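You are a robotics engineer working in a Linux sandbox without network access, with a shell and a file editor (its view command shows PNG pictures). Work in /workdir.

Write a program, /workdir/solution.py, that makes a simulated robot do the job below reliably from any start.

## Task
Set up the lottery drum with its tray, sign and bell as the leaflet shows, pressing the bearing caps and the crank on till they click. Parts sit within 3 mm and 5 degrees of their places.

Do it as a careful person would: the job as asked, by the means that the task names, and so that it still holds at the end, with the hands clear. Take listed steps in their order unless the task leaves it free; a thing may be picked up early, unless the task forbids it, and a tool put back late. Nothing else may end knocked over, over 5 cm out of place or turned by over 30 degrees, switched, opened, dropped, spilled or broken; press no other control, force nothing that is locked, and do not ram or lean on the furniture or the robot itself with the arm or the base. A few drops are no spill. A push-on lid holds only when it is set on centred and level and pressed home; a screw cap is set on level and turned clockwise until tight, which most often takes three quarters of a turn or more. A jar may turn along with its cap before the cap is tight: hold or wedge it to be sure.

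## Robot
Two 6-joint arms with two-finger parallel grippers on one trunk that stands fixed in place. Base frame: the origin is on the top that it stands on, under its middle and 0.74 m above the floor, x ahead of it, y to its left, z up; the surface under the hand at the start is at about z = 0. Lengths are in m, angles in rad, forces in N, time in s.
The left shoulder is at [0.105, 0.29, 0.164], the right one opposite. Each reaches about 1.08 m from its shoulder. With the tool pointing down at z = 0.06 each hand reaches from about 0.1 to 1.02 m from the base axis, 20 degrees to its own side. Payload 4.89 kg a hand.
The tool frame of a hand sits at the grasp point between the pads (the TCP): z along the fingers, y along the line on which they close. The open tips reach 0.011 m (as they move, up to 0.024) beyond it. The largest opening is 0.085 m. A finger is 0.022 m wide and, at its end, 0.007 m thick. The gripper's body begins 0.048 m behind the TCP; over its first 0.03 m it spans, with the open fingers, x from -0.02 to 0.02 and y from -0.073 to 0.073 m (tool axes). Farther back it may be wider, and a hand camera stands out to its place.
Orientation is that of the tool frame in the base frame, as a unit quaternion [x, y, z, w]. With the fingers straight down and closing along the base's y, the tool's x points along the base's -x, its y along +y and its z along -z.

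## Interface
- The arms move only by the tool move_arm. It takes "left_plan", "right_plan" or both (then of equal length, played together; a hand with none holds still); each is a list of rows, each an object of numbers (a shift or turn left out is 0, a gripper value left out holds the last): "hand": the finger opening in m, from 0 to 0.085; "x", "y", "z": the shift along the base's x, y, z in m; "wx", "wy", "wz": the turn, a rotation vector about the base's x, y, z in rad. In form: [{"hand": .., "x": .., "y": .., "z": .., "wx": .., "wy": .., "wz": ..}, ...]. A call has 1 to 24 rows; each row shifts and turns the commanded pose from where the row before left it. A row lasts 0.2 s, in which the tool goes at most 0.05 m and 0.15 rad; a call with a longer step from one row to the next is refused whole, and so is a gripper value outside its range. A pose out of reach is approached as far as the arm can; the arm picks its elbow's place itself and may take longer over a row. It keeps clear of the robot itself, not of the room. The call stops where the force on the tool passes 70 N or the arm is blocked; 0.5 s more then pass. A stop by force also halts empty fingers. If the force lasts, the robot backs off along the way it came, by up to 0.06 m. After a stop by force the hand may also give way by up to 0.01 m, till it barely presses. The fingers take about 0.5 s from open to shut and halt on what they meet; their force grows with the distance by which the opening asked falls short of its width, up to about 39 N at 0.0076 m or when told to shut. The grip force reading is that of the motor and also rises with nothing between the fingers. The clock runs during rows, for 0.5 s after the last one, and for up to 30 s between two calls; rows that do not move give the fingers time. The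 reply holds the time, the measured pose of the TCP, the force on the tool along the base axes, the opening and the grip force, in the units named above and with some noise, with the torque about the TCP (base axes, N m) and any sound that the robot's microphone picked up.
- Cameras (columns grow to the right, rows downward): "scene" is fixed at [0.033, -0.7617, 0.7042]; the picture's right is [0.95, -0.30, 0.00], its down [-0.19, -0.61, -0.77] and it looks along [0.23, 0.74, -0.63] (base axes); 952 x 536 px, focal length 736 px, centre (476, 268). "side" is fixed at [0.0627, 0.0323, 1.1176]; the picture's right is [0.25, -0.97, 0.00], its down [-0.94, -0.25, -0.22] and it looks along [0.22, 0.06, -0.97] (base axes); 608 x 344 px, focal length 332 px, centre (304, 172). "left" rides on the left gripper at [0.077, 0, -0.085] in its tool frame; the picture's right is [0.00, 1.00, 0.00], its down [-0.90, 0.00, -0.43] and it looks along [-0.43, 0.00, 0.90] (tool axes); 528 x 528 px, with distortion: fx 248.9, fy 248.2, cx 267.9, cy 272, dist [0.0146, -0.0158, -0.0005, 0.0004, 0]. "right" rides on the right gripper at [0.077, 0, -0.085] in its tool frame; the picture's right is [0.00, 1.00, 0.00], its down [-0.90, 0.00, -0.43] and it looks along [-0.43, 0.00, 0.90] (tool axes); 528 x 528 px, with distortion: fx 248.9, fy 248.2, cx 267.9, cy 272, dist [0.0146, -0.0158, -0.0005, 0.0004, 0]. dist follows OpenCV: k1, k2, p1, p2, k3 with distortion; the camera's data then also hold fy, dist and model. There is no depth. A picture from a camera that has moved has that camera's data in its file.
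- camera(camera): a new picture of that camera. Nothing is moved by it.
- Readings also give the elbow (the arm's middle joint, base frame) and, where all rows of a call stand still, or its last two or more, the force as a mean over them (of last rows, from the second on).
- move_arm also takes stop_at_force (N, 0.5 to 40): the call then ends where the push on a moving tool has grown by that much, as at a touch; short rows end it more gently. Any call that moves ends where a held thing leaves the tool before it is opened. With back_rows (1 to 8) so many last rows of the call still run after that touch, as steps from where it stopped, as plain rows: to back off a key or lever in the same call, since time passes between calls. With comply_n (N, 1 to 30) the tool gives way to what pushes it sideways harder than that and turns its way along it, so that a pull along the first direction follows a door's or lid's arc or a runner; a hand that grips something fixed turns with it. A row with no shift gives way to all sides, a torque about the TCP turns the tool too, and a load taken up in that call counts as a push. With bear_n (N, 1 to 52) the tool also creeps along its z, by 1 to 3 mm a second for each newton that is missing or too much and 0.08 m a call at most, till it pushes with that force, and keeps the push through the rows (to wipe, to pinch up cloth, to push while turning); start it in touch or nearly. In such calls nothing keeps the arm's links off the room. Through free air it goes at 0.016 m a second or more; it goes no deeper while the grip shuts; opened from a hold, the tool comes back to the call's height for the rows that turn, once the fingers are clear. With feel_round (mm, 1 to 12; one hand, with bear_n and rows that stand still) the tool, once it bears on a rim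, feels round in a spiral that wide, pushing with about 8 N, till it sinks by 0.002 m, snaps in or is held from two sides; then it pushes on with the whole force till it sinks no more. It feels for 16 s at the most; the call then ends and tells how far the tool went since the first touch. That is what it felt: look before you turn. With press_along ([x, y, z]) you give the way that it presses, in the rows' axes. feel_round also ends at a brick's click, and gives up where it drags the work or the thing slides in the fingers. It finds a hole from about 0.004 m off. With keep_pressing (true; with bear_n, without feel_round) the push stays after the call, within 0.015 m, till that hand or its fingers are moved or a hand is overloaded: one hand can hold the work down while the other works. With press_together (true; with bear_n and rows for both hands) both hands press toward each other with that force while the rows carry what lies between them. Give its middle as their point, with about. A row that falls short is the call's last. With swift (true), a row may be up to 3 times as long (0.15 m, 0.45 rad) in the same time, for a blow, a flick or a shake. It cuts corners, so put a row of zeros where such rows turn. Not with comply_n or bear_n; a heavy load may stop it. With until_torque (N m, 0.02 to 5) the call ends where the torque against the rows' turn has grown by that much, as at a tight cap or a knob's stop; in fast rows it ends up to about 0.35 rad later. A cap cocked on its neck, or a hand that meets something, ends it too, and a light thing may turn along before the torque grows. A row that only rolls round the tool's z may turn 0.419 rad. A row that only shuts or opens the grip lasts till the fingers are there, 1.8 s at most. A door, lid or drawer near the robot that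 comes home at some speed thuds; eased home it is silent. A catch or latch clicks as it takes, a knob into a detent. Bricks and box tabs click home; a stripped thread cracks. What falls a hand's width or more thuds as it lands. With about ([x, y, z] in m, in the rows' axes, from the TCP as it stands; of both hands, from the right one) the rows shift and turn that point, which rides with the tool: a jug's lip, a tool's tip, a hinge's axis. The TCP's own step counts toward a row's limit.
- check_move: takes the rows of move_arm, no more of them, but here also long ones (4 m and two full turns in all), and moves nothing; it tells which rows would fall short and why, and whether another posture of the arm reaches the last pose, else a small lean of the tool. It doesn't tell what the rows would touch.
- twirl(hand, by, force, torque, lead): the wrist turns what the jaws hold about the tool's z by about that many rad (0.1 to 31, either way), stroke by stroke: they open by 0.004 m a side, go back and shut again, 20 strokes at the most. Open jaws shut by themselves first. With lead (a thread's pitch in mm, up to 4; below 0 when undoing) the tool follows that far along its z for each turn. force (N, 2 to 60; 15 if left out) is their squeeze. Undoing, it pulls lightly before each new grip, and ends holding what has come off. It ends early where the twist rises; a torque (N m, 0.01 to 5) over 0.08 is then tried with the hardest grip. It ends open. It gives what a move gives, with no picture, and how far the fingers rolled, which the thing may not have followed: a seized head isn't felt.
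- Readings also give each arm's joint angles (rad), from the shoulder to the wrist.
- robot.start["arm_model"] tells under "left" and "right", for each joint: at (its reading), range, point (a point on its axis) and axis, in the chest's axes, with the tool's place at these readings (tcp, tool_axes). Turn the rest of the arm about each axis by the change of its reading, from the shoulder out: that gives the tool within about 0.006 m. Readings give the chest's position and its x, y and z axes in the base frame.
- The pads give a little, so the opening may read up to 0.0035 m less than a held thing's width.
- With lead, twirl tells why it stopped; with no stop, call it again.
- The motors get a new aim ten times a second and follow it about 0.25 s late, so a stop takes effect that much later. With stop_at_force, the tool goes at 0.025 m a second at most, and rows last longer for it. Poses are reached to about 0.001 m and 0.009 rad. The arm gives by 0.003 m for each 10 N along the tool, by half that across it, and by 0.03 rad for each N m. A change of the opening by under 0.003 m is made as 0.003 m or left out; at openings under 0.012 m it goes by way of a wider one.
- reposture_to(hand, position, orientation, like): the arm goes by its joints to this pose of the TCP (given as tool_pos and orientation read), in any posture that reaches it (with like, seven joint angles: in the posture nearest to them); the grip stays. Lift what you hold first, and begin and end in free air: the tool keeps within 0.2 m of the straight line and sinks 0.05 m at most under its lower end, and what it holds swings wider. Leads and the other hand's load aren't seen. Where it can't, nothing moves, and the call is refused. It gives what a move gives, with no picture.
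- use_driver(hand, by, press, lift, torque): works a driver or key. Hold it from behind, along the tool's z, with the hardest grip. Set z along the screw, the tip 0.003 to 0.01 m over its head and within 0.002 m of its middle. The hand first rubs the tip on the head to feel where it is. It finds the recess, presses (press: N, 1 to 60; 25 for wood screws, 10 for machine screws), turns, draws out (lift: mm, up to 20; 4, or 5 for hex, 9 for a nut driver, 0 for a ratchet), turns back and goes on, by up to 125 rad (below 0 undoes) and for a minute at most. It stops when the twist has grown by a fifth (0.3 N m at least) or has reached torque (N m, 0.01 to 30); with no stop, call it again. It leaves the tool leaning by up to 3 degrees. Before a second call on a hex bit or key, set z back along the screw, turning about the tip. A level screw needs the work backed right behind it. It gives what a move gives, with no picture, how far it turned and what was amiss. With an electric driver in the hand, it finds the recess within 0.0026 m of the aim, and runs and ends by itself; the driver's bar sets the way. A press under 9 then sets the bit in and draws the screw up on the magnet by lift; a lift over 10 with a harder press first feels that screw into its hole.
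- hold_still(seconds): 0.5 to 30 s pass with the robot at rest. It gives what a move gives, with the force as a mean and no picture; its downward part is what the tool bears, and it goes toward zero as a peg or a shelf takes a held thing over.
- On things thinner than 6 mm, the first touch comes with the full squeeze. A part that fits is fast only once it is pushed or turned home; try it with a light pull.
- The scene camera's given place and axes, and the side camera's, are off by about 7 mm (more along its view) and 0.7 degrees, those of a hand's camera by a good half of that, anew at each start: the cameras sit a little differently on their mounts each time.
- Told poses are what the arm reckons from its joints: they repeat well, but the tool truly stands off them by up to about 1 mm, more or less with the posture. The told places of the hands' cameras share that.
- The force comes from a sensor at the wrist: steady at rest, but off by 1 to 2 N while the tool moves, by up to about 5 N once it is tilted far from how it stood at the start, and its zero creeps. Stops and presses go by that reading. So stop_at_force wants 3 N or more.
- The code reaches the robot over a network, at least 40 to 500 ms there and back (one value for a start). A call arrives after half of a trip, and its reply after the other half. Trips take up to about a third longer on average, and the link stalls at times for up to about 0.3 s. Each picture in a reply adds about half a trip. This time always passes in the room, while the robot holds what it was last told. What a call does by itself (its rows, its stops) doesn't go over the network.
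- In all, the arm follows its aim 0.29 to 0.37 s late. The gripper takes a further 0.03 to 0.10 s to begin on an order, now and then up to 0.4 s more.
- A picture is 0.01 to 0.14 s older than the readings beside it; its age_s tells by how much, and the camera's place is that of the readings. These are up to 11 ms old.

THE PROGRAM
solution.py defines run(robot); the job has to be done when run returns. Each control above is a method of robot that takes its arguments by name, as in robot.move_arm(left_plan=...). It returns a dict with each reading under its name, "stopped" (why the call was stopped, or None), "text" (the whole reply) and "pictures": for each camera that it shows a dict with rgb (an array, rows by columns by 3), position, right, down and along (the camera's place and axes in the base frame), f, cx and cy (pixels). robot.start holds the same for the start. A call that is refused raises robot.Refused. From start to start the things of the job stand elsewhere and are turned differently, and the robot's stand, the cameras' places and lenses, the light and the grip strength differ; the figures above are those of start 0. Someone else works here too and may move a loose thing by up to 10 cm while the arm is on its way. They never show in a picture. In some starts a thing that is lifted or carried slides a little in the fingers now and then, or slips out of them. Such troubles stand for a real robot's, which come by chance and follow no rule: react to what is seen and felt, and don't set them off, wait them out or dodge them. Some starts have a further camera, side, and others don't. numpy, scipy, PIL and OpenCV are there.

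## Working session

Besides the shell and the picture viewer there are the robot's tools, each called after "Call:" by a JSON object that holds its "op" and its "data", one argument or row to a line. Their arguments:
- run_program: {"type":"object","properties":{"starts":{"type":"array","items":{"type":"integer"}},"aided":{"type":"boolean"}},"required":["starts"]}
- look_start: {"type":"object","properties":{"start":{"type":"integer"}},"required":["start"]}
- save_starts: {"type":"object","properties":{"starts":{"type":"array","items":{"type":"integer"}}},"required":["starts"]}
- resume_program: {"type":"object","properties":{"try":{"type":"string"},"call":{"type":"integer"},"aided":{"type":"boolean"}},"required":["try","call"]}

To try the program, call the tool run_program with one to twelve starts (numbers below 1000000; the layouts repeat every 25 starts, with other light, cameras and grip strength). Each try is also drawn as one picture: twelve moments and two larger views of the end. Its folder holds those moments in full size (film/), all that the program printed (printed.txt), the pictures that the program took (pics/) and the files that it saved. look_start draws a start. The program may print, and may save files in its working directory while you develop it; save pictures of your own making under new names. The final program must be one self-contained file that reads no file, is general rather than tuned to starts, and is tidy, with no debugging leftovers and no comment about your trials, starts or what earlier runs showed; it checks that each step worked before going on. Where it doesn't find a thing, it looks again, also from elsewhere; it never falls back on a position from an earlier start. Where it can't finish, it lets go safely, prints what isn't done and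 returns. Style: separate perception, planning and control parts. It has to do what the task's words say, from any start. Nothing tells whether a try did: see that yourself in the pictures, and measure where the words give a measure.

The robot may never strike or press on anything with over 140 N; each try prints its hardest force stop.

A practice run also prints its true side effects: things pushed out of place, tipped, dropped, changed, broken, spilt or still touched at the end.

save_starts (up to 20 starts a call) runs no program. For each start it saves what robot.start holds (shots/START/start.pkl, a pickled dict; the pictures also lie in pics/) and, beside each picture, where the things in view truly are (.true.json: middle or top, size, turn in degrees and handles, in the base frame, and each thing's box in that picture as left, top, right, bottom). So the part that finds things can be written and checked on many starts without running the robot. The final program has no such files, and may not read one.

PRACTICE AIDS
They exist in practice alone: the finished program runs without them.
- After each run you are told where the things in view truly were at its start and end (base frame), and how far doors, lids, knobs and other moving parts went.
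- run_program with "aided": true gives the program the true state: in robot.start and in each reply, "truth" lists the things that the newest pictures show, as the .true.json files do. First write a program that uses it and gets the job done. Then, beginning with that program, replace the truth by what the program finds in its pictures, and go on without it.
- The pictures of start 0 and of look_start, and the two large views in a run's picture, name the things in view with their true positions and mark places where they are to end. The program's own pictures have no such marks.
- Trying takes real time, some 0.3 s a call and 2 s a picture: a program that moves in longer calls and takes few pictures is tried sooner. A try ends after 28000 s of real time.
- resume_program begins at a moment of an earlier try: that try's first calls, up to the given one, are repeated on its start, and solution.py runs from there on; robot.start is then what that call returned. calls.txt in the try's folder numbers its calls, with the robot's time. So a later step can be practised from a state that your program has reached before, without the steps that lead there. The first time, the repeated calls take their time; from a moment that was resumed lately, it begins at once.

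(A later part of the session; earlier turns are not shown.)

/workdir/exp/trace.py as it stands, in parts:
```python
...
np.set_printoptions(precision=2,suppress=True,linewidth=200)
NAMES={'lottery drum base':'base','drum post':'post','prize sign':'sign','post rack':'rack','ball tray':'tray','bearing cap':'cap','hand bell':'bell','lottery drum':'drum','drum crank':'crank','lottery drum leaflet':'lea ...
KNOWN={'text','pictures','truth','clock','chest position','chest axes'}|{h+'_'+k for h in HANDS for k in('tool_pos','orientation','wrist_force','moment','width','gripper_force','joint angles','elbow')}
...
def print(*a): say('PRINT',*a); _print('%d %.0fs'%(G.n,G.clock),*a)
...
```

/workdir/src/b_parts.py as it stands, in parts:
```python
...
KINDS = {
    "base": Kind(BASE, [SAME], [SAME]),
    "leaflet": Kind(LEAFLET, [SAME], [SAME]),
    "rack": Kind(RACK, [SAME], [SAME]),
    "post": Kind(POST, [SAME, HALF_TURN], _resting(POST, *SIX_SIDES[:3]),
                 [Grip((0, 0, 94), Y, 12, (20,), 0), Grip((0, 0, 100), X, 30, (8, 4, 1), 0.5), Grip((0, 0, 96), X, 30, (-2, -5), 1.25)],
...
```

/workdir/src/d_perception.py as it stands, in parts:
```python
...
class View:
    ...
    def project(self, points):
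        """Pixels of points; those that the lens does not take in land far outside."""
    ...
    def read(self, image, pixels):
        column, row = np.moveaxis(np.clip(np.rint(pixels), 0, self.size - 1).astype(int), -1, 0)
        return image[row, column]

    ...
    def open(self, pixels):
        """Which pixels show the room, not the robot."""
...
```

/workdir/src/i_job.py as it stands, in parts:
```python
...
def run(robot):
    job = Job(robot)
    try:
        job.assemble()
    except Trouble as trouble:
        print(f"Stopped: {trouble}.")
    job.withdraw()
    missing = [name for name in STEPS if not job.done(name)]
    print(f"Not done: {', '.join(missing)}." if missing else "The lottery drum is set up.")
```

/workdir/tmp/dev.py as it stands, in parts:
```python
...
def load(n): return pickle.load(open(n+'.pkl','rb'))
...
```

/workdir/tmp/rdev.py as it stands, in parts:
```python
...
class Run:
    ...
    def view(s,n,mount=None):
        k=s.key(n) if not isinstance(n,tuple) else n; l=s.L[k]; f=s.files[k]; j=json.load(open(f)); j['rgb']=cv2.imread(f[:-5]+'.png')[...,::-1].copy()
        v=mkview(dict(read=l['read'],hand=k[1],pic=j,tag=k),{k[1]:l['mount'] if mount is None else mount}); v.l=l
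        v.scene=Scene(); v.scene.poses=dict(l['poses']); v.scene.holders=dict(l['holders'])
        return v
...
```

View /workdir/runs/023_start136/film.png

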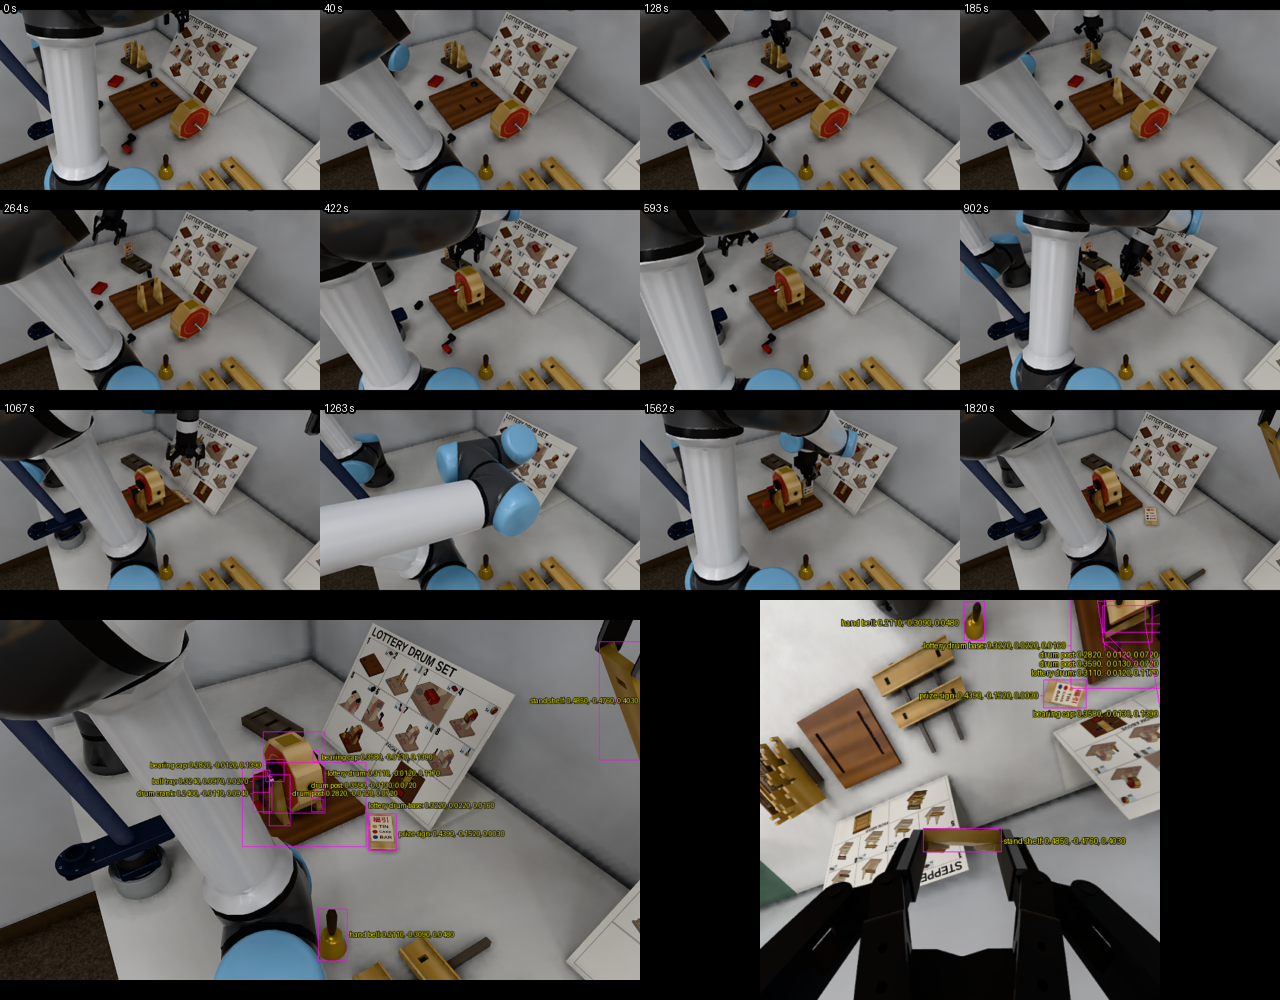

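```bash
cd /workdir && grep -a "^ 644 " runs/023_start136/trace.txt | cut -c200-400; grep -a -n "" runs/023_start136/calls.txt | sed -n 640,647p | cut -c1-200; echo; awk '$1>=50 && $1<=775' runs/023_start125/trace.txt | grep -av "peck\|looked at\|crept\|search post" | cut -c1-170 | head -110
```

```text
 far: 1, the hardest at 70 N [ 2.7 -0.4  5.4]
640:640 1353.6 s move_arm
641:641 1354.8 s move_arm
642:642 1356.1 s move_arm
643:643 1356.4 s camera
644:644 1357.8 s move_arm
645:645 1360.0 s move_arm
646:646 1362.3 s move_arm
647:647 1362.8 s check_move

  51  107s     > {} heard: thud [0.1 0.6 0.2]
  51  107s   INJECTED DROP post 1 at 0.63 [0.46 0.2  0.28]
  52  108s   ! go_over: the hand lost its hold
  52  108s  ! seat: the hand lost its hold
  52  108s PRINT post 1: the hand lost its hold.
  53  110s PRINT The post 1 slipped out of the left hand.
  53  110s find post 1
  56  111s  _closer post 1 [0.43 0.36 0.03] 28deg
  71  142s     way up 0.92 -> 0.92
  71  142s    closer 0.81 [0.45 0.26 0.03] -162deg
  71  142s   plan_relay None 2.5s
  71  142s   plan_drag ('left', array([-0.  , -0.08,  0.  ])) 4.7s
  73  166s drag post 1
  80  179s find post 1
  83  181s  _closer post 1 [0.43 0.3  0.04] 25deg
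  96  205s    closer 0.49 [0.43 0.3  0.04] 22deg
  96  205s  _closer post 1 [0.46 0.24 0.03] -155deg
 110  242s     way up 0.83 -> 0.83
 110  242s    closer 0.65 [0.46 0.25 0.03] -153deg
 110  242s   plan_relay None 3.0s
 110  242s   plan_drag ('left', array([-0.1 , -0.06,  0.  ])) 4.0s
 112  264s drag post 1
 118  276s    > {'stop_at_force': 4} stopped: stopped in row 19 (left hand): force [ 0.  -0.9 -0.4]
 119  278s    > {'stop_at_force': 15} stopped: stopped in row 7 (left hand): force [ 1.3 -0.2  0.3]
 120  280s find post 1
 123  281s  _closer post 1 [0.45 0.25 0.03] -157deg
 137  303s    closer 0.48 [0.45 0.25 0.03] -161deg
 137  303s  _closer post 1 [0.45 0.25 0.04] 28deg
 149  332s     way up 0.86 -> 0.86
 149  332s    closer 0.84 [0.45 0.25 0.03] 29deg
 149  332s   plan_relay None 1.3s
 149  332s   plan_drag ('left', array([-0.1 , -0.06,  0.  ])) 4.3s
 149  332s drag post 1
 155  360s    > {'stop_at_force': 4} stopped: stopped in row 21 (left hand): force [ 1.1 -0.3  0.1]
 158  368s find post 1
 162  372s  _closer post 1 [0.38 0.23 0.01] -99deg
 174  392s     way up 0.00 -> 0.00
 174  392s    closer 0.78 [0.38 0.23 0.01] -99deg
 176  406s pick post 1 right w30/50 slant 45 cost 4.99
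 179  411s    shows drum 0.49 0.69
 182  419s    measured post 1 [ 0.8 -0.  -1.5 -0.  -0.2 -0. ] [0.63 1.  ]
 184  424s    > {'stop_at_force': 6} stopped: stopped in row 9 (right hand): force [-1.5 -2.5  0.2]
 186  427s  ! pick: the fingers met something on the way to it
 186  427s PRINT post 1: the fingers met something on the way to it.
 186  427s find post 1
 189  430s  _closer post 1 [0.4  0.3  0.01] -83deg
 202  454s     way up 0.00 -> 0.00
 202  454s    closer 0.66 [0.38 0.23 0.01] -99deg
 202  454s pick post 1 right w30/50 slant 45 cost 5.16
 209  482s    measured post 1 [-0.1 -0.  -0.2 -0.   0.1  0. ] [0.76 1.  ]
 215  489s    between fingers 0.76
 217  493s seat right [0.44 0.06 0.02] -172deg
 221  501s    slid [-0.  0. -0.] w 30.0 truth-model (array([-1. ,  7.5, -1.1]), 6) 0.2s
 224  509s    slid [-0.  0. -0.] w 30.0 truth-model (array([-0.8,  7.5, -0.6]), 6) 0.5s
 224  509s    measured base [ 1.2  1.   0.   0.   0.  -0. ] [0.79 0.5 ]
 224  509s    truth base [-0.  -0.8 16. ] yaw -0.3 tilt 0 [0.0, 0.031]
 377  813s   ! _slide_in: it did not go into its seat
 377  813s  ! seat: it did not go into its seat
 377  813s PRINT post 1: it did not go into its seat.
 378  814s seat right [0.44 0.06 0.02] -172deg
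 381  816s    slid [-0.  0. -0.] w 30.0 truth-model (array([-0.8,  7. , -0.7]), 5) 0.2s
 384  824s    slid [-0.  0. -0.] w 30.0 truth-model (array([-1.4,  6.8, -1.3]), 5) 0.5s
 384  824s    measured base [ 0.  -0.1  0.   0.   0.   0. ] [0.79 0.5 ]
 384  824s    truth base [-0.1 -0.7 16. ] yaw -0.3 tilt 0 [0.0, 0.031]
 549 1142s   ! _slide_in: it did not go into its seat
 549 1142s  ! seat: it did not go into its seat
 549 1142s PRINT post 1: it did not go into its seat.
 550 1143s seat right [0.44 0.06 0.02] 8deg
 554 1152s    slid [5.7 0.  5.6] w 30.0 truth-model (array([ 1.3, -5.5,  2.7]), 5) 0.3s
 557 1159s    slid [3.2 0.  3.2] w 30.0 truth-model (array([ 1.1, -5.4, -0.5]), 5) 0.5s
 557 1159s    measured base [ 0.4 -2.   0.  -0.   0.  -0.2] [0.77 0.62]
 557 1159s    truth base [-0.5  1.3 16. ] yaw -0.0 tilt 0 [0.0, 0.031]
 713 1465s   ! _slide_in: it did not go into its seat
 713 1465s  ! seat: it did not go into its seat
 713 1465s PRINT post 1: it did not go into its seat.
 714 1466s set_down right [0.2  0.22 0.02] 180deg
 718 1475s    slid [10.6  0.  10.6] w 30.0 truth-model (array([-1. ,  2.6, -0.5]), 1) 0.3s
 721 1483s    slid [10.2  0.  10.3] w 30.0 truth-model (array([-0.5,  2.5, -0. ]), 1) 0.6s
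 723 1488s    > {'stop_at_force': 4} stopped: stopped in row 11 (right hand): force [-1.7  0.5  1.1]
 725 1491s pick post 1 right w12/32 slant 0 cost 0.99
 730 1499s    measured post 1 [-0.5 -3.7  0.  -0.   0.   0.3] [0.88 1.  ]
 734 1504s    between fingers 0.81
 736 1508s seat right [0.44 0.05 0.02] -172deg
 739 1511s    slid [ 0.  0. -0.] w 12.0 truth-model (array([-0.7,  0.7,  0.2]), 1) 0.2s
 742 1520s    slid [ 0.  0. -0.] w 12.0 truth-model (array([-0.2,  0.2, -0.1]), 1) 0.4s
 742 1520s    measured base [-0.7  0.8  0.   0.  -0.   0.3] [0.82 0.96]
 742 1520s    truth base [ 0.2  0.5 16. ] yaw -0.4 tilt 0 [0.0, 0.031]
 751 1536s   shows post 1 0.88 1.0
 751 1536s   truth post [-287.1  -14.9   23. ] yaw 175.6 tilt 104 [-0.002, 0.049]
 751 1536s   truth post [-39.1  35.6  72. ] yaw 89.6 tilt 0 [0.006, 0.138]
 751 1536s == checkpoint before post 2 cpu 164 pics 65
 751 1536s find base
 754 1538s    search base 1 0.85[ 0.41  0.01 -0.  ] -82deg 0.21[ 0.42  0.03 -0.  ] -171deg 0.17[ 0.42  0.04 -0.  ] -60deg 0.15[0.41 0.01 0.  ] 95deg
 762 1550s   shows post 1 0.93 1.0
 762 1550s   truth post [-286.9  -15.    23. ] yaw 175.7 tilt 104 [-0.002, 0.049]
 762 1550s   truth post [-39.   35.7  72. ] yaw 89.7 tilt 0 [0.006, 0.138]
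 764 1553s pick post 2 left w12/32 slant 0 cost 0.09
 769 1562s    measured post 2 [0. 0. 0. 0. 0. 0.] [0.15 1.  ]
 769 1562s  ! pick: the post 2 is not where it was
 769 1562s PRINT post 2: the post 2 is not where it was.
 769 1562s find rack
 772 1564s    search rack 1 0.52[ 0.43  0.3  -0.  ] 30deg 0.51[ 0.43  0.3  -0.  ] 30deg 0.16[ 0.45  0.25 -0.  ] 4deg 0.14[ 0.45  0.26 -0.  ] -177deg
 772 1564s  _closer rack [ 0.43  0.3  -0.  ] 30deg
```

```bash
cd /workdir && awk '$1>=1370' runs/023_start125/trace.txt | grep -av "peck\|looked at\|crept" | cut -c1-170 | head -30; echo ======126; awk '$1>=590 && $1<=720' runs/023_start126/trace.txt | grep -av "peck\|looked at\|crept" | cut -c1-170 | head -70
```

```text
1370 2573s seat left [0.43 0.1  0.02] -82deg
1372 2576s   INJECTED DROP sign at 0.08 [0.4  0.35 0.11]
1373 2577s   ! go_over: the hand lost its hold
1373 2577s  ! seat: the hand lost its hold
1373 2577s PRINT sign: the hand lost its hold.
1374 2578s PRINT The sign slipped out of the left hand.
1374 2578s find sign
1378 2581s    search sign 1 0.95[0.4  0.34 0.04] 34deg 0.55[0.43 0.34 0.04] 135deg 0.56[0.37 0.33 0.05] -82deg 0.50[0.42 0.34 0.04] 4deg
1378 2581s  _closer sign [0.4  0.34 0.04] 34deg
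1390 2598s     search sign 3 0.69[0.4  0.35 0.04] 35deg 0.39[0.43 0.36 0.05] -65deg 0.37[0.36 0.32 0.05] 123deg 0.31[0.44 0.35 0.03] -56deg
1390 2598s     way up 1.00 -> -1.00
1390 2598s    closer 0.69 [0.4  0.35 0.11] -145deg
1390 2598s   plan_relay left w6/26 slant 45 cost 2.36 5.0s
1390 2598s pick sign left w6/26 slant 45 cost 2.36
1393 2617s    shows rack 0.5 0.97
1394 2617s    measured sign [ 0.9 -1.1 -0.   0.   0.   2.4] [0.78 1.  ]
1400 2624s    between fingers 0.59
1404 2631s set_down left [ 0.2  -0.1   0.03] -90deg
1407 2642s   ! go_over: the left hand did not get there (it fell short)
1407 2642s  ! set_down: the left hand did not get there (it fell short)
1407 2642s PRINT sign: the left hand did not get there (it fell short).
1410 2649s set_down left [ 0.22 -0.09  0.03] -45deg
1413 2653s    slid [0. 0. 0.] w 6.0 truth-model (array([-9.9,  9.1, -2.5]), 90) 0.2s
1415 2664s PRINT time limit
1415 2664s PRINT END 1415 calls 2664s cpu 301 pics 189
======126
 599 1085s     measured base [-0.  -0.2  0.   0.   0.  -0. ] [0.82 0.52]
 599 1085s     truth base [-0.1  0.5 16. ] yaw -0.6 tilt 0 [0.0, 0.031]
 599 1085s     roll score 0.63 1.0s
 599 1085s    drum roll 8.8
 599 1085s    truth drum [  7.4  35.8 117. ] yaw 90.4 tilt 90 [0.038, 0.196]
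 599 1085s    truth crank [78.5 36.8 94. ] yaw 91.4 tilt 90 [0.059, 0.129]
 599 1085s    stroke ('left', -9) 0.0s
 617 1110s     measured base [0.1 0.1 0.  0.  0.  0. ] [0.82 0.53]
 617 1110s     truth base [-0.2  0.4 16. ] yaw -0.6 tilt 0 [0.0, 0.031]
 617 1110s     roll score 0.20 1.1s
 617 1110s   ! drum_roll: the drum is not to be seen on its posts
 617 1110s  ! turn_drum: the drum is not to be seen on its posts
 617 1110s PRINT crank: the drum is not to be seen on its posts.
 617 1110s turn_drum 0.000 0.873 0.044
 623 1116s     measured base [-0. -0.  0.  0.  0.  0.] [0.83 0.54]
 623 1116s     truth base [-0.1  0.4 16. ] yaw -0.6 tilt 0 [0.0, 0.031]
 623 1116s     roll score 0.18 1.1s
 623 1116s   ! drum_roll: the drum is not to be seen on its posts
 623 1116s  ! turn_drum: the drum is not to be seen on its posts
 623 1116s PRINT crank: the drum is not to be seen on its posts.
 623 1116s turn_drum 0.000 0.873 0.044
 629 1122s     measured base [ 0.1 -0.  -0.   0.   0.  -0. ] [0.81 0.54]
 629 1122s     truth base [-0.2  0.4 16. ] yaw -0.6 tilt 0 [0.0, 0.031]
 629 1122s     roll score 0.18 1.1s
 629 1122s   ! drum_roll: the drum is not to be seen on its posts
 629 1122s  ! turn_drum: the drum is not to be seen on its posts
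 629 1122s PRINT crank: the drum is not to be seen on its posts.
 629 1122s turn_drum 0.000 0.873 0.044
 635 1128s     measured base [ 0.  -0.2 -0.  -0.  -0.   0. ] [0.82 0.54]
 635 1128s     truth base [-0.3  0.6 16. ] yaw -0.6 tilt 0 [0.0, 0.031]
 635 1128s     roll score 0.18 1.2s
 635 1128s   ! drum_roll: the drum is not to be seen on its posts
 635 1128s  ! turn_drum: the drum is not to be seen on its posts
 635 1128s PRINT crank: the drum is not to be seen on its posts.
 635 1128s turn_drum 0.000 0.873 0.044
 641 1133s     measured base [ 0.1  0.3 -0.  -0.  -0.   0. ] [0.82 0.54]
 641 1133s     truth base [-0.3  0.4 16. ] yaw -0.6 tilt 0 [0.0, 0.031]
 641 1133s     roll score 0.19 1.2s
 641 1133s   ! drum_roll: the drum is not to be seen on its posts
 641 1133s  ! turn_drum: the drum is not to be seen on its posts
 641 1133s PRINT crank: the drum is not to be seen on its posts.
 641 1133s turn_drum 0.000 0.873 0.044
 647 1139s     measured base [-0.1 -0.1 -0.  -0.  -0.  -0. ] [0.81 0.54]
 647 1139s     truth base [-0.2  0.5 16. ] yaw -0.6 tilt 0 [0.0, 0.031]
 647 1139s     roll score 0.18 1.2s
 647 1139s   ! drum_roll: the drum is not to be seen on its posts
 647 1139s  ! turn_drum: the drum is not to be seen on its posts
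 647 1139s PRINT crank: the drum is not to be seen on its posts.
 647 1139s turn_drum 0.000 0.873 0.044
 653 1145s     measured base [-0.   0.1  0.   0.   0.  -0. ] [0.8  0.54]
 653 1145s     truth base [-0.2  0.4 16. ] yaw -0.6 tilt 0 [0.0, 0.031]
 653 1145s     roll score 0.18 1.3s
 653 1145s   ! drum_roll: the drum is not to be seen on its posts
 653 1145s  ! turn_drum: the drum is not to be seen on its posts
 653 1145s PRINT crank: the drum is not to be seen on its posts.
 653 1145s == checkpoint before sign cpu 147 pics 123
 655 1152s pick sign right w6/26 slant 0 cost 0.48
 660 1161s    measured sign [-1.8  1.9  0.  -0.   0.   0.8] [0.9 1. ]
 666 1170s    between fingers 0.78
 668 1173s seat right [ 0.3  -0.1   0.02] 88deg
 670 1177s     > {} heard: thud [ 0.6  0.1 -0.2]
 670 1177s   INJECTED DROP sign at 0.49 [0.27 0.15 0.29]
 671 1178s   ! go_over: the hand lost its hold
 671 1178s  ! seat: the hand lost its hold
 671 1178s PRINT sign: the hand lost its hold.
 672 1180s PRINT The sign slipped out of the right hand.
 672 1180s find sign
 675 1182s    search sign 1 0.65[0.27 0.16 0.03] 9deg 0.57[0.28 0.1  0.03] -171deg 0.45[0.24 0.15 0.04] 165deg 0.38[0.24 0.14 0.04] 87deg
 675 1182s  _closer sign [0.27 0.16 0.03] 9deg
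 691 1208s     search sign 3 0.65[0.27 0.16 0.03] 8deg 0.54[0.28 0.1  0.03] -172deg 0.32[0.26 0.1  0.05] -170deg 0.25[0.26 0.15 0.04] 163deg
```

```bash
cd /workdir && awk '$1>=1010' runs/023_start126/trace.txt | grep -av "peck\|looked at\|crept" | cut -c1-190 | head -50; cat tmp/t76.py
```

```text
1010 1945s   shows bell 0.52 1.0
1010 1945s   truth bell [-84.9 -67.2  70. ] yaw -113.3 tilt 0 [0.022, 0.118]
1010 1945s == checkpoint before last look cpu 331 pics 199
1020 1962s   measured base [ 0.3  0.2  0.   0.  -0.   0.1] [0.75 0.44]
1020 1962s   truth base [-0.2  0.5 16. ] yaw -0.4 tilt 0 [0.0, 0.031]
1020 1962s   shows tray 0.93 1.0
1020 1962s   truth tray [  0.2 -73.1  27. ] yaw -179.4 tilt 0 [0.017, 0.037]
1020 1962s   shows sign 0.84 1.0
1020 1962s   truth sign [-88.6  40.2  58. ] yaw -0.4 tilt 0 [0.008, 0.108]
1020 1962s   shows bell 0.59 1.0
1020 1962s   truth bell [-85.7 -67.   70. ] yaw -113.4 tilt 0 [0.022, 0.118]
1020 1962s turn_drum 0.000 0.349 0.061
1026 1967s     measured base [ 0.6  0.8 -0.  -0.   0.  -0. ] [0.42 0.47]
1026 1967s     truth base [-0.7 -0.3 16. ] yaw -0.4 tilt 0 [0.0, 0.031]
1026 1967s     roll score 0.15 0.6s
1026 1967s   ! drum_roll: the drum is not to be seen on its posts
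1026 1967s  ! turn_drum: the drum is not to be seen on its posts
1026 1967s PRINT last look: the drum is not to be seen on its posts.
1036 1990s   measured base [-3.2 -2.7 -0.   0.   0.   0. ] [0.25 0.42]
1036 1990s   truth base [ 2.6  2.4 16. ] yaw -0.5 tilt 0 [0.0, 0.031]
1036 1990s   shows tray 0.82 1.0
1036 1990s   truth tray [  2.7 -67.2  27. ] yaw -179.5 tilt 0 [0.017, 0.037]
1036 1990s   shows sign 0.39 0.84
1036 1990s   truth sign [-89.9  39.8  58. ] yaw -0.5 tilt 0 [0.008, 0.108]
1044 2006s   shows sign 0.21 1.0
1044 2006s   truth sign [-89.9  39.8  58. ] yaw -0.5 tilt 0 [0.008, 0.108]
1044 2006s PRINT last look: the sign is not to be seen in its place.
1044 2006s find base
1047 2008s    search base 1 0.28[ 0.33 -0.   -0.  ] 88deg 0.15[ 0.32 -0.05 -0.  ] -135deg 0.11[ 0.33 -0.03 -0.  ] -105deg 0.11[ 0.38 -0.07 -0.  ] 45deg
1050 2015s    search base 2 0.23[ 0.35 -0.02 -0.  ] 77deg 0.14[ 0.33 -0.04  0.  ] -106deg 0.12[ 0.35 -0.04  0.  ] 105deg 0.10[0.31 0.03 0.  ] -150deg
1055 2027s    search base 3 0.25[ 0.34 -0.02  0.  ] 82deg 0.13[ 0.34  0.   -0.  ] 120deg 0.13[ 0.34 -0.04  0.  ] -106deg 0.12[ 0.28 -0.02  0.  ] -76deg
1060 2041s    search base 4 0.25[ 0.34 -0.02  0.  ] 82deg 0.14[ 0.37 -0.04 -0.  ] 60deg 0.13[ 0.28 -0.02  0.  ] -76deg 0.12[ 0.32 -0.02 -0.  ] -106deg
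1066 2062s    search base 5 0.25[ 0.35 -0.01  0.  ] 87deg 0.14[ 0.28 -0.02 -0.  ] -76deg 0.11[ 0.33 -0.02  0.  ] -106deg 0.10[ 0.28 -0.02 -0.  ] 61deg
1069 2076s    search base 6 0.28[ 0.34 -0.01  0.  ] 82deg 0.14[ 0.28 -0.02  0.  ] -76deg 0.13[ 0.37 -0.05 -0.  ] 61deg 0.12[ 0.32 -0.03  0.  ] -105deg
1072 2096s    search base 7 0.27[ 0.33 -0.    0.  ] 89deg 0.16[ 0.29 -0.02 -0.  ] -77deg 0.15[ 0.29 -0.    0.  ] -118deg 0.13[ 0.35  0.02 -0.  ] 15deg
1075 2111s    search base 8 0.26[ 0.35 -0.01  0.  ] 87deg 0.13[ 0.31 -0.03 -0.  ] -149deg 0.13[ 0.29 -0.03 -0.  ] -90deg 0.12[ 0.34 -0.03  0.  ] -120deg
1078 2132s    search base 9
1081 2151s    search base 10
1081 2151s  ! find: the base is not to be found
1081 2151s PRINT last look: the base is not to be found.
1081 2151s find base
1084 2170s    search base 1 0.31[ 0.34 -0.01 -0.  ] 86deg 0.12[ 0.29 -0.01 -0.  ] -90deg 0.10[ 0.35 -0.01 -0.  ] -165deg 0.06[ 0.36  0.   -0.  ] -15deg
1087 2176s    search base 2 0.25[ 0.33 -0.02 -0.  ] 91deg 0.15[ 0.29 -0.01 -0.  ] -90deg 0.14[ 0.35 -0.04 -0.  ] 60deg 0.11[ 0.35 -0.01 -0.  ] -165deg
1092 2186s    search base 3 0.29[ 0.34 -0.01  0.  ] 87deg 0.16[ 0.29 -0.01 -0.  ] -91deg 0.15[ 0.35 -0.03  0.  ] 61deg 0.11[ 0.35 -0.01 -0.  ] -120deg
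1097 2199s    search base 4 0.26[ 0.35 -0.01 -0.  ] 90deg 0.16[ 0.28 -0.02  0.  ] -84deg 0.15[0.3 0.  0. ] -119deg 0.15[ 0.36 -0.02  0.  ] 61deg
1102 2221s    search base 5 0.30[ 0.35 -0.01 -0.  ] 88deg 0.14[0.37 0.01 0.  ] 60deg 0.12[ 0.35 -0.01  0.  ] -165deg
1105 2239s    search base 6 0.24[ 0.35 -0.03 -0.  ] 85deg 0.16[ 0.28 -0.03  0.  ] -85deg 0.14[ 0.39 -0.09 -0.  ] 150deg 0.13[ 0.3  -0.01 -0.  ] -120deg
1110 2262s    search base 7 0.28[ 0.34 -0.01 -0.  ] 89deg 0.15[ 0.36 -0.02 -0.  ] 61deg 0.11[0.3  0.02 0.  ] -135deg
1115 2289s    search base 8 0.26[ 0.34 -0.01  0.  ] 90deg 0.15[ 0.27 -0.03  0.  ] -76deg 0.14[ 0.36 -0.   -0.  ] 61deg 0.13[ 0.31 -0.01 -0.  ] -120deg
1119 2309s    search base 9 0.10[0.28 0.04 0.  ] -167deg
exec(open('/workdir/tmp/rdev.py').read())
import sys
np.set_printoptions(precision=3,suppress=True,linewidth=200)
tiles=[]
for a in sys.argv[1:]:
    r,st,*ns=map(int,a.split(':')); R=Run(r,st)
    for n in ns:
        k=min(R.L,key=lambda k:abs(k[0]-n)); im=cv2.imread(R.files[k][:-5]+'.png'); im=cv2.resize(im,(440,440),interpolation=cv2.INTER_AREA)
        cv2.putText(im,'%d %d %s'%(st,*k),(5,20),0,0.6,(0,0,255),2); tiles.append(im)
tiles+= [tiles[0]*0]*(-len(tiles)%4)
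cv2.imwrite('/workdir/tmp/o.png',np.vstack([np.hstack(tiles[i:i+4]) for i in range(0,len(tiles),4)]))
```

```bash
cd /workdir && echo ===128; awk '$1>=100 && $1<=300' runs/023_start128/trace.txt | grep -av "looked at\|crept" | cut -c1-150 | awk '/peck/{n++; if(n>8&&n<31)next} {print}' | head -50;  awk '$1>=940' runs/023_start128/trace.txt | grep -av "peck\|looked at\|crept\|search" | cut -c1-150 | head -60
```

```text
===128
 101  233s    measured tray [ 0.8  0.1  0.  -0.  -0.  -0.5] [0.6 1. ]
 107  243s    between fingers 0.46
 109  248s seat right [0.25 0.03 0.02] -5deg
 113  256s    slid [-0.  0. -0.] w 69.9 truth-model (array([-0.3,  2. , -0.1]), 0) 0.3s
 116  266s    slid [-0.  0. -0.] w 69.9 truth-model (array([-0.2,  2.3, -0.1]), 0) 0.6s
 116  266s    measured base [ 1.1 -0.4 -0.   0.  -0.   0. ] [0.9  0.83]
 116  266s    truth base [-0.9  0.4 16. ] yaw 0.8 tilt 0 [0.0, 0.031]
 122  278s     peck [-0.  0.] -> 4.7 [-0.2 -0.8] F [-0.6 -0.4  1.1]
 127  287s     peck [1. 0.] -> 5.2 [ 1.4 -0.8] F [-0.1 -0.1  1.3]
 132  296s     peck [0.5 0.9] -> 4.7 [0.5 0.2] F [ 0.  -0.4  0.5]
 136  304s     peck [-0.5  0.9] -> 4.7 [-0.7  0.5] F [-0.2 -0.1  1.7]
 141  314s     peck [-1.  0.] -> 4.8 [-0.4 -0.9] F [0.3 0.2 1.3]
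 146  323s     peck [-0.5 -0.9] -> 4.7 [-0.5 -1.6] F [-0.6 -0.1  1.7]
 151  332s     peck [ 0.5 -0.9] -> 5.4 [ 0.5 -0.9] F [ 0.1 -0.2  1.2]
 156  341s     peck [-0.  0.] -> 4.7 [ 0.2 -0.9] F [-0.4 -0.4  1.3]
 267  550s     peck [ 1.4 -2.5] -> 5.0 [ 1.8 -2.6] F [ 0.7 -0.7  1. ]
 272  558s     peck [ 2.5 -1.4] -> 7.6 [ 1.4 -2. ] F [-0.  -0.7  1.4]
 276  566s   ! _slide_in: it did not go into its seat
 276  566s  ! seat: it did not go into its seat
 276  566s PRINT tray: it did not go into its seat.
 277  567s seat right [0.25 0.03 0.02] -5deg
 280  570s    slid [-0.  0. -0.] w 69.9 truth-model (array([-0.1,  2. , -2.5]), 0) 0.3s
 283  580s    slid [-0.  0. -0.] w 69.9 truth-model (array([ 0. ,  2.6, -2.3]), 0) 0.6s
 283  580s    measured base [ 0.3 -0.3 -0.   0.  -0.   0. ] [0.85 0.83]
 283  580s    truth base [-1.2  0.7 16. ] yaw 0.8 tilt 0 [0.0, 0.031]
 289  591s     peck [-0.  0.] -> 7.7 [-0.  -0.6] F [ 0.5 -0.7  0.8]
 294  600s     peck [1. 0.] -> 7.9 [ 0.8 -0.4] F [ 0.9 -0.   1.3]
 299  610s     peck [0.5 0.9] -> 7.7 [0.5 1. ] F [ 0.2 -0.6  1.7]
 942 2057s     > {} heard: thud, thud, thud [-0.5 -0.1  0.4]
 942 2057s   INJECTED DROP sign at 0.59 [0.45 0.21 0.5 ]
 943 2059s   ! go_over: the hand lost its hold
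 943 2059s  ! seat: the hand lost its hold
 943 2059s PRINT sign: the hand lost its hold.
 944 2060s PRINT The sign slipped out of the left hand.
 944 2060s find sign
 947 2063s  _closer sign [0.51 0.09 0.03] 172deg
 960 2095s    closer 0.39 [0.51 0.09 0.03] -101deg
 960 2095s  _closer sign [0.48 0.16 0.01] 118deg
 972 2125s     way up 0.66 -> -0.66
 972 2125s    closer 0.51 [0.54 0.11 0.09] -91deg
 972 2125s  _closer sign [ 0.22 -0.01  0.04] 65deg
 988 2169s     way up 0.00 -> 0.00
 988 2169s    closer 0.79 [ 0.28 -0.07  0.05] -168deg
 988 2169s   plan_relay None 0.7s
 988 2169s   plan_drag None 7.5s
 988 2169s PRINT sign: no hand can take it to its place.
 988 2169s find sign
 991 2193s  _closer sign [ 0.3  -0.15  0.05] -91deg
1008 2241s     way up 1.00 -> 1.00
1008 2241s    closer 0.59 [ 0.28 -0.09  0.04] 86deg
1008 2241s   plan_relay right w50/70 slant 30 cost 3.29 4.3s
1008 2241s pick sign right w50/70 slant 30 cost 3.29
1013 2255s    measured sign [0. 0. 0. 0. 0. 0.] [0.15 0.14]
1013 2255s  ! pick: the sign is not where it was
1013 2255s PRINT sign: the sign is not where it was.
1013 2255s find sign
1016 2259s  _closer sign [0.28 0.15 0.01] 25deg
1028 2289s    closer 0.38 [0.21 0.05 0.04] 85deg
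1028 2289s  _closer sign [ 0.27 -0.08  0.04] 99deg
1045 2340s    closer 0.38 [ 0.34 -0.13  0.01] -87deg
1045 2340s  _closer sign [ 0.32 -0.16  0.01] -7deg
1057 2372s    closer 0.44 [ 0.28 -0.1   0.05] 98deg
1060 2386s  _closer sign [0.5  0.13 0.01] 33deg
1074 2422s     way up -0.26 -> 0.26
1074 2422s    closer 0.53 [0.54 0.06 0.08] -0deg
1079 2438s  _closer sign [0.07 0.22 0.  ] -74deg
1099 2490s     way up 0.00 -> 0.00
1099 2490s    closer 0.68 [0.07 0.22 0.  ] -74deg
1099 2490s   plan_carry None 13.8s
1099 2490s   plan_carry None 22.5s
1099 2490s   plan_carry None 18.0s
1099 2490s   plan_carry None 13.6s
1099 2490s   plan_relay right w50/70 slant 0 cost 2.31 77.1s
1099 2490s pick sign right w50/70 slant 0 cost 2.31
1099 2490s PRINT time limit
1099 2490s PRINT END 1099 calls 2490s cpu 590 pics 151
```

```bash
cd /workdir && echo ===131; awk '$1>=262 && $1<=760' runs/023_start131/trace.txt | grep -av "looked at\|crept\|search" | cut -c1-150 | awk '/peck/{n++; if(n>8)next} {print}' | head -70
```

```text
===131
 265  498s seat left [ 0.22 -0.06  0.13] -78deg
 267  501s     > {} heard: thud [ 0.9 -1.1 -1.1]
 267  501s   INJECTED DROP cap 2 at 0.26 [0.33 0.2  0.19]
 268  502s   ! go_over: the hand lost its hold
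 268  502s  ! seat: the hand lost its hold
 268  502s PRINT cap 2: the hand lost its hold.
 269  503s PRINT The cap 2 slipped out of the left hand.
 269  503s find cap 2
 272  505s  _closer cap 2 [0.32 0.24 0.01] 119deg
 291  554s     way up -0.00 -> -0.00
 291  554s    closer 0.85 [0.32 0.24 0.01] 120deg
 291  554s   plan_relay left w37/57 slant 0 cost 0.57 4.3s
 293  564s pick cap 2 left w37/57 slant 0 cost 0.57
 300  580s    measured cap 2 [ 0.  -0.   0.1  0.  -0.1 -0. ] [0.98 1.  ]
 306  588s    between fingers 0.93
 308  592s set_down left [0.26 0.22 0.01] 90deg
 312  600s    slid [-0.  0.  0.] w 36.7 truth-model (array([-1.2,  0.9, -0.5]), 90) 0.1s
 315  610s    slid [-0.  0.  0.] w 36.7 truth-model (array([-1.2,  0.7, -0.4]), 90) 0.3s
 317  615s    > {'stop_at_force': 4} stopped: stopped in row 11 (left hand): force [ 1.4 -0.2 -0.7]
 319  618s find cap 2
 323  627s  _closer cap 2 [0.28 0.22 0.01] -90deg
 344  674s     way up -0.00 -> -0.00
 344  674s    closer 0.89 [0.28 0.22 0.01] -90deg
 346  678s pick cap 2 right w37/57 slant 45 cost 3.28
 352  690s    measured cap 2 [-0.2 -0.   0.9  0.   0.5  0. ] [0.99 1.  ]
 358  698s    between fingers 0.88
 360  702s seat right [ 0.22 -0.06  0.13] 102deg
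 365  718s    slid [0. 0. 0.] w 36.7 truth-model (array([-0.1, -0.1, -0.9]), 180) 0.2s
 367  722s    slid [0. 0. 0.] w 36.7 truth-model (array([-0.1, -0.1, -0.9]), 180) 0.3s
 367  722s    measured base [ 0.   0.1  0.  -0.  -0.  -0. ] [0.75 0.35]
 367  722s    truth base [ 0.2 -0.1 16. ] yaw 0.1 tilt 0 [0.0, 0.031]
 373  731s     peck [-0.  0.] -> 11.2 [0.6 0.5] F [2.3 0.9 2.4]
 378  740s     peck [1. 0.] -> 11.1 [1.3 0.1] F [2.3 1.1 2.1]
 383  749s     peck [0.5 0.9] -> 11.1 [0.3 0.7] F [2.7 0.8 1.7]
 388  758s     peck [-0.5  0.9] -> 11.0 [0.1 1.3] F [2.2 1.1 2. ]
 391  764s     peck [-1.  0.] -> 11.0 [-0.8  0.4] F [2.8 1.  2.3]
 396  773s     peck [-0.5 -0.9] -> 10.9 [-0.1 -1.1] F [2.4 1.3 1.9]
 401  781s     peck [ 0.5 -0.9] -> 10.8 [ 0.8 -0.6] F [2.5 1.1 2.6]
 406  790s     peck [-0.  0.] -> 10.9 [-0.1 -0.9] F [2.9 1.8 1.8]
 524  998s   ! _slide_in: it did not go into its seat
 524  998s  ! seat: it did not go into its seat
 524  998s PRINT cap 2: it did not go into its seat.
 525  999s set_down right [ 0.27  0.22 -0.  ] 90deg
 528 1003s    slid [0. 0. 0.] w 36.7 truth-model (array([ 0.3, -0.5, -0.7]), 180) 0.1s
 531 1014s    slid [0. 0. 0.] w 36.7 truth-model (array([ 0.6, -0.1, -1. ]), 180) 0.3s
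 533 1018s    > {'stop_at_force': 4} stopped: stopped in row 11 (right hand): force [-2.5 -1.2  3.1]
 535 1022s pick cap 2 right w37/57 slant 15 cost 1.86
 541 1034s    measured cap 2 [ 0.3 -0.2 -0.  -0.   0.  -0.3] [0.99 1.  ]
 547 1042s    between fingers 0.94
 549 1046s seat right [ 0.22 -0.06  0.13] 102deg
 552 1050s    slid [0. 0. 0.] w 36.7 truth-model (array([ 0.1, -0.2,  0.5]), 180) 0.1s
 554 1054s    slid [0. 0. 0.] w 36.7 truth-model (array([-1. , -0.2, -0.2]), 180) 0.3s
 554 1054s    measured base [-0.2 -0.  -0.   0.  -0.   0.1] [0.87 0.44]
 554 1054s    truth base [ 0.4 -0.  16. ] yaw 0.1 tilt 0 [0.0, 0.031]
 711 1330s   ! _slide_in: it did not go into its seat
 711 1330s  ! seat: it did not go into its seat
 711 1330s PRINT cap 2: it did not go into its seat.
 712 1331s seat right [ 0.22 -0.06  0.13] 102deg
 715 1333s    slid [0. 0. 0.] w 36.7 truth-model (array([-0.7, -0.1, -0.3]), 179) 0.2s
 717 1337s    slid [0. 0. 0.] w 36.7 truth-model (array([-0.4,  0.3, -0.4]), 180) 0.4s
 717 1337s    measured base [ 0.1 -0.2  0.   0.  -0.   0. ] [0.94 0.43]
 717 1337s    truth base [ 0.3  0.1 16. ] yaw 0.1 tilt 0 [0.0, 0.031]
```

```bash
cd /workdir && python - <<'E'
import pickle
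L=pickle.load(open('runs/023_start131/views.pkl','rb'))
for k in sorted(L):
    if 270<k[0]<360: print(k,[(t['centre'],t['yaw'],t['tilt']) for t in L[k]['truth'] if t['name']=='bearing cap' and t['centre'][2]<0.1])
E
grep -a "looked at" runs/023_start131/trace.txt | awk '$1>270 && $1<350'
```

```text
(272, 'left') [([0.332, 0.243, 0.01], 121.0, 90)]
(276, 'left') [([0.332, 0.243, 0.01], 121.0, 90)]
(280, 'left') [([0.332, 0.243, 0.01], 121.0, 90)]
(284, 'left') [([0.332, 0.243, 0.01], 121.0, 90)]
(291, 'right') [([0.332, 0.243, 0.01], 121.0, 90)]
(297, 'left') [([0.332, 0.243, 0.01], 121.0, 90)]
(300, 'left') [([0.332, 0.243, 0.01], 121.0, 90)]
(306, 'left') [([0.332, 0.243, 0.01], 121.0, 90)]
(312, 'left') []
(315, 'left') [([0.266, 0.218, 0.034], 90.0, 90)]
(323, 'left') [([0.266, 0.217, 0.01], 90.0, 90)]
(327, 'left') [([0.266, 0.217, 0.01], 90.0, 90)]
(333, 'left') [([0.266, 0.217, 0.01], 90.0, 90)]
(337, 'left') [([0.266, 0.217, 0.01], 90.0, 90)]
(344, 'right') [([0.266, 0.217, 0.01], 90.0, 90)]
(349, 'right') [([0.266, 0.217, 0.01], 90.0, 90)]
(352, 'right') [([0.266, 0.217, 0.01], 90.0, 90)]
(358, 'right') [([0.266, 0.217, 0.01], 90.0, 90)]
 272  505s    looked at [0.34 0.2  0.02] from [0.33 0.2  0.37]
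 276  512s     looked at [0.33 0.24 0.01] from [0.33 0.24 0.26]
 280  520s     looked at [0.33 0.24 0.01] from [0.33 0.08 0.23]
 284  527s     looked at [0.33 0.24 0.01] from [0.47 0.16 0.23]
 291  554s      looked at [0.33 0.24 0.01] from [0.19 0.16 0.22]
 323  627s    looked at [0.27 0.22 0.02] from [0.26 0.22 0.37]
 327  635s     looked at [0.27 0.22 0.01] from [0.26 0.22 0.26]
 333  643s     looked at [0.27 0.22 0.01] from [0.19 0.1  0.25]
 337  651s     looked at [0.27 0.22 0.01] from [0.38 0.14 0.25]
 344  674s      looked at [0.27 0.22 0.01] from [0.52 0.21 0.18]
```

```bash
cd /workdir && echo ===134; awk '$1>=215' runs/023_start134/trace.txt | grep -av "looked at\|crept\|search\|way up\|slid\|stop_at_force': 4" | cut -c1-130 | head -90
```

```text
===134
 215  414s seat left [ 0.16 -0.09  0.13] 163deg
 217  417s     > {} heard: thud [ 1.   1.3 -0.9]
 217  417s   INJECTED DROP cap 1 at 0.56 [ 0.24 -0.01  0.22]
 218  419s   ! go_over: the hand lost its hold
 218  419s  ! seat: the hand lost its hold
 218  419s PRINT cap 1: the hand lost its hold.
 219  420s PRINT The cap 1 slipped out of the left hand.
 219  420s find cap 1
 222  422s  _closer cap 1 [0.25 0.02 0.04] 66deg
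 234  450s    closer 0.60 [0.23 0.01 0.04] 160deg
 234  450s  _closer cap 1 [ 0.25 -0.16  0.04] -126deg
 256  508s    closer 0.60 [ 0.25 -0.17  0.02] 78deg
 256  508s  _closer cap 1 [ 0.43 -0.    0.02] 167deg
 270  533s    closer 0.45 [0.44 0.03 0.02] 168deg
 276  556s  _closer cap 1 [0.53 0.08 0.  ] 85deg
 290  589s    closer 0.56 [0.51 0.08 0.02] 77deg
 290  589s  _closer cap 1 [ 0.23 -0.24  0.01] 9deg
 302  619s    closer 0.59 [ 0.23 -0.26  0.02] -174deg
 307  635s  _closer cap 1 [ 0.24  0.25 -0.  ] 80deg
 321  664s    closer 0.95 [ 0.24  0.25 -0.  ] -97deg
 321  664s   plan_relay None 2.7s
 321  664s   plan_drag ('right', array([ 0.08, -0.14,  0.  ])) 2.8s
 321  664s drag cap 1
 329  699s find cap 1
 332  701s  _closer cap 1 [ 0.25  0.25 -0.  ] -99deg
 344  720s    closer 0.71 [0.25 0.25 0.02] -95deg
 353  746s  _closer cap 1 [ 0.51  0.14 -0.  ] -11deg
 367  778s    closer 0.56 [0.51 0.14 0.  ] 165deg
 367  778s  _closer cap 1 [ 0.47  0.15 -0.  ] -11deg
 379  811s    closer 0.62 [ 0.47  0.14 -0.  ] 170deg
 379  811s  _closer cap 1 [0.53 0.1  0.02] -95deg
 395  858s    closer 0.71 [0.51 0.1  0.01] 77deg
 403  874s  _closer cap 1 [0.51 0.1  0.04] 39deg
 415  902s    closer 0.68 [0.52 0.09 0.  ] -102deg
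 415  902s  _closer cap 1 [0.45 0.1  0.02] 77deg
 427  930s    closer 0.72 [0.45 0.04 0.01] -10deg
 436  963s  _closer cap 1 [ 0.23 -0.25  0.02] 171deg
 437  963s      shun right [ 0.28 -0.11  0.58] -147deg
 452 1000s    closer 0.48 [ 0.23 -0.27  0.01] -171deg
 455 1013s  _closer cap 1 [ 0.29 -0.5   0.01] -19deg
 471 1056s    closer 0.53 [ 0.33 -0.55  0.02] -4deg
 474 1068s  _closer cap 1 [ 0.33 -0.56  0.  ] 169deg
 489 1105s    closer 0.52 [ 0.33 -0.55  0.02] -6deg
 489 1105s   plan_relay None 2.3s
 489 1105s   plan_drag ('left', array([-0.06, -0.1 ,  0.  ])) 1.5s
 489 1105s drag cap 1
 492 1123s    shows cap 1 0.25 0.49
 492 1123s  ! drag: the cap 1 had been moved
 492 1123s PRINT cap 1: the cap 1 had been moved.
 492 1123s   plan_relay right w37/57 slant 0 cost 0.46 8.9s
 494 1140s pick cap 1 right w37/57 slant 0 cost 0.46
 497 1145s    shows base 0.47 0.43
 497 1145s    shows cap 1 0.39 1.0
 499 1150s    measured cap 1 [0. 0. 0. 0. 0. 0.] [0.18 1.  ]
 499 1150s  ! pick: the cap 1 is not where it was
 499 1150s PRINT cap 1: the cap 1 is not where it was.
 499 1150s find cap 1
 502 1153s  _closer cap 1 [0.43 0.05 0.05] 76deg
 515 1179s    closer 0.71 [0.43 0.05 0.01] 71deg
 515 1179s  _closer cap 1 [ 0.42 -0.01  0.04] 164deg
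 527 1214s    closer 0.55 [0.43 0.03 0.  ] 78deg
 527 1214s  _closer cap 1 [0.43 0.08 0.03] 76deg
 539 1249s    closer 0.47 [0.46 0.1  0.03] -103deg
 542 1262s  _closer cap 1 [ 0.53  0.07 -0.  ] 87deg
 556 1293s    closer 0.68 [0.48 0.03 0.01] -13deg
 556 1293s  _closer cap 1 [0.48 0.01 0.04] -28deg
 568 1326s    closer 0.49 [0.49 0.   0.05] -102deg
 572 1343s  _closer cap 1 [0.25 0.02 0.04] 88deg
 594 1402s    closer 0.50 [0.23 0.01 0.04] -140deg
 594 1402s  _closer cap 1 [ 0.24 -0.16  0.03] 74deg
 610 1429s    closer 0.37 [ 0.23 -0.18  0.03] 116deg
 613 1445s  _closer cap 1 [0.24 0.25 0.02] 85deg
 625 1471s    closer 0.83 [0.24 0.25 0.  ] -97deg
 625 1471s   plan_relay None 2.7s
 625 1471s   plan_drag ('right', array([ 0.08, -0.14,  0.  ])) 2.9s
 627 1493s drag cap 1
 637 1520s find cap 1
 642 1527s  _closer cap 1 [0.25 0.25 0.  ] 74deg
 654 1550s    closer 0.90 [0.25 0.25 0.  ] -93deg
 654 1550s   plan_relay None 1.4s
 654 1550s   plan_drag ('left', array([ 0.08, -0.02,  0.  ])) 1.9s
 656 1566s drag cap 1
 665 1591s find cap 1
 668 1593s  _closer cap 1 [0.25 0.25 0.02] 87deg
 680 1614s    closer 0.95 [ 0.25  0.25 -0.  ] -93deg
 680 1614s   plan_relay None 1.3s
 680 1614s   plan_drag ('left', array([ 0.1 , -0.06,  0.  ])) 1.9s
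 680 1614s drag cap 1
 689 1651s find cap 1
 692 1654s  _closer cap 1 [0.26 0.25 0.01] -91deg
```

```bash
cd /workdir && cat > tmp/t81.py <<'E'
# zoomed crops round a truth item: run:start:name:n:n...
exec(open('/workdir/tmp/rdev.py').read())
import sys
NM={'cap':'bearing cap','sign':'prize sign','post':'drum post','tray':'ball tray','bell':'hand bell','drum':'lottery drum','crank':'drum crank'}
tiles=[]
for a in sys.argv[1:]:
    r,st,name,*ns=a.split(':'); R=Run(int(r),int(st)); name,_,near=name.partition('@')
    for n in map(int,ns):
        k=min(R.L,key=lambda k:abs(k[0]-n)); v=R.view(k); im=cv2.imread(R.files[k][:-5]+'.png')
        ts=[t for t in v.l['truth'] if t['name']==NM[name]]
        c=np.array(eval(near)) if near else np.array(min(ts,key=lambda t:t['centre'][2]-t['tilt'])['centre'])
        p=v.project(c); half=max(KINDS[name].shape.radius*1.5,0.045)*v.focal[0]/np.linalg.norm(v.eye-c); s=160/half
        t=cv2.warpAffine(im,np.array([[s,0,160-s*p[0]],[0,s,160-s*p[1]]]),(320,320),flags=cv2.INTER_CUBIC)
        if name=='cap': t=(255*(t/255.)**0.55).astype(np.uint8)
        cv2.putText(t,'%s %d %s'%(st,*k),(5,20),0,0.6,(0,0,255),2); tiles.append(t)
tiles+= [tiles[0]*0]*(-len(tiles)%5)
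cv2.imwrite('/workdir/tmp/o.png',np.vstack([np.hstack(tiles[i:i+5]) for i in range(0,len(tiles),5)]))
E
python tmp/t81.py 23:131:cap:276:280:284:291:300:327:333:337:344:352 "23:134:cap@0.238,0.017,0.041:222:226:230:234:594"
```

```text
(no output)
```

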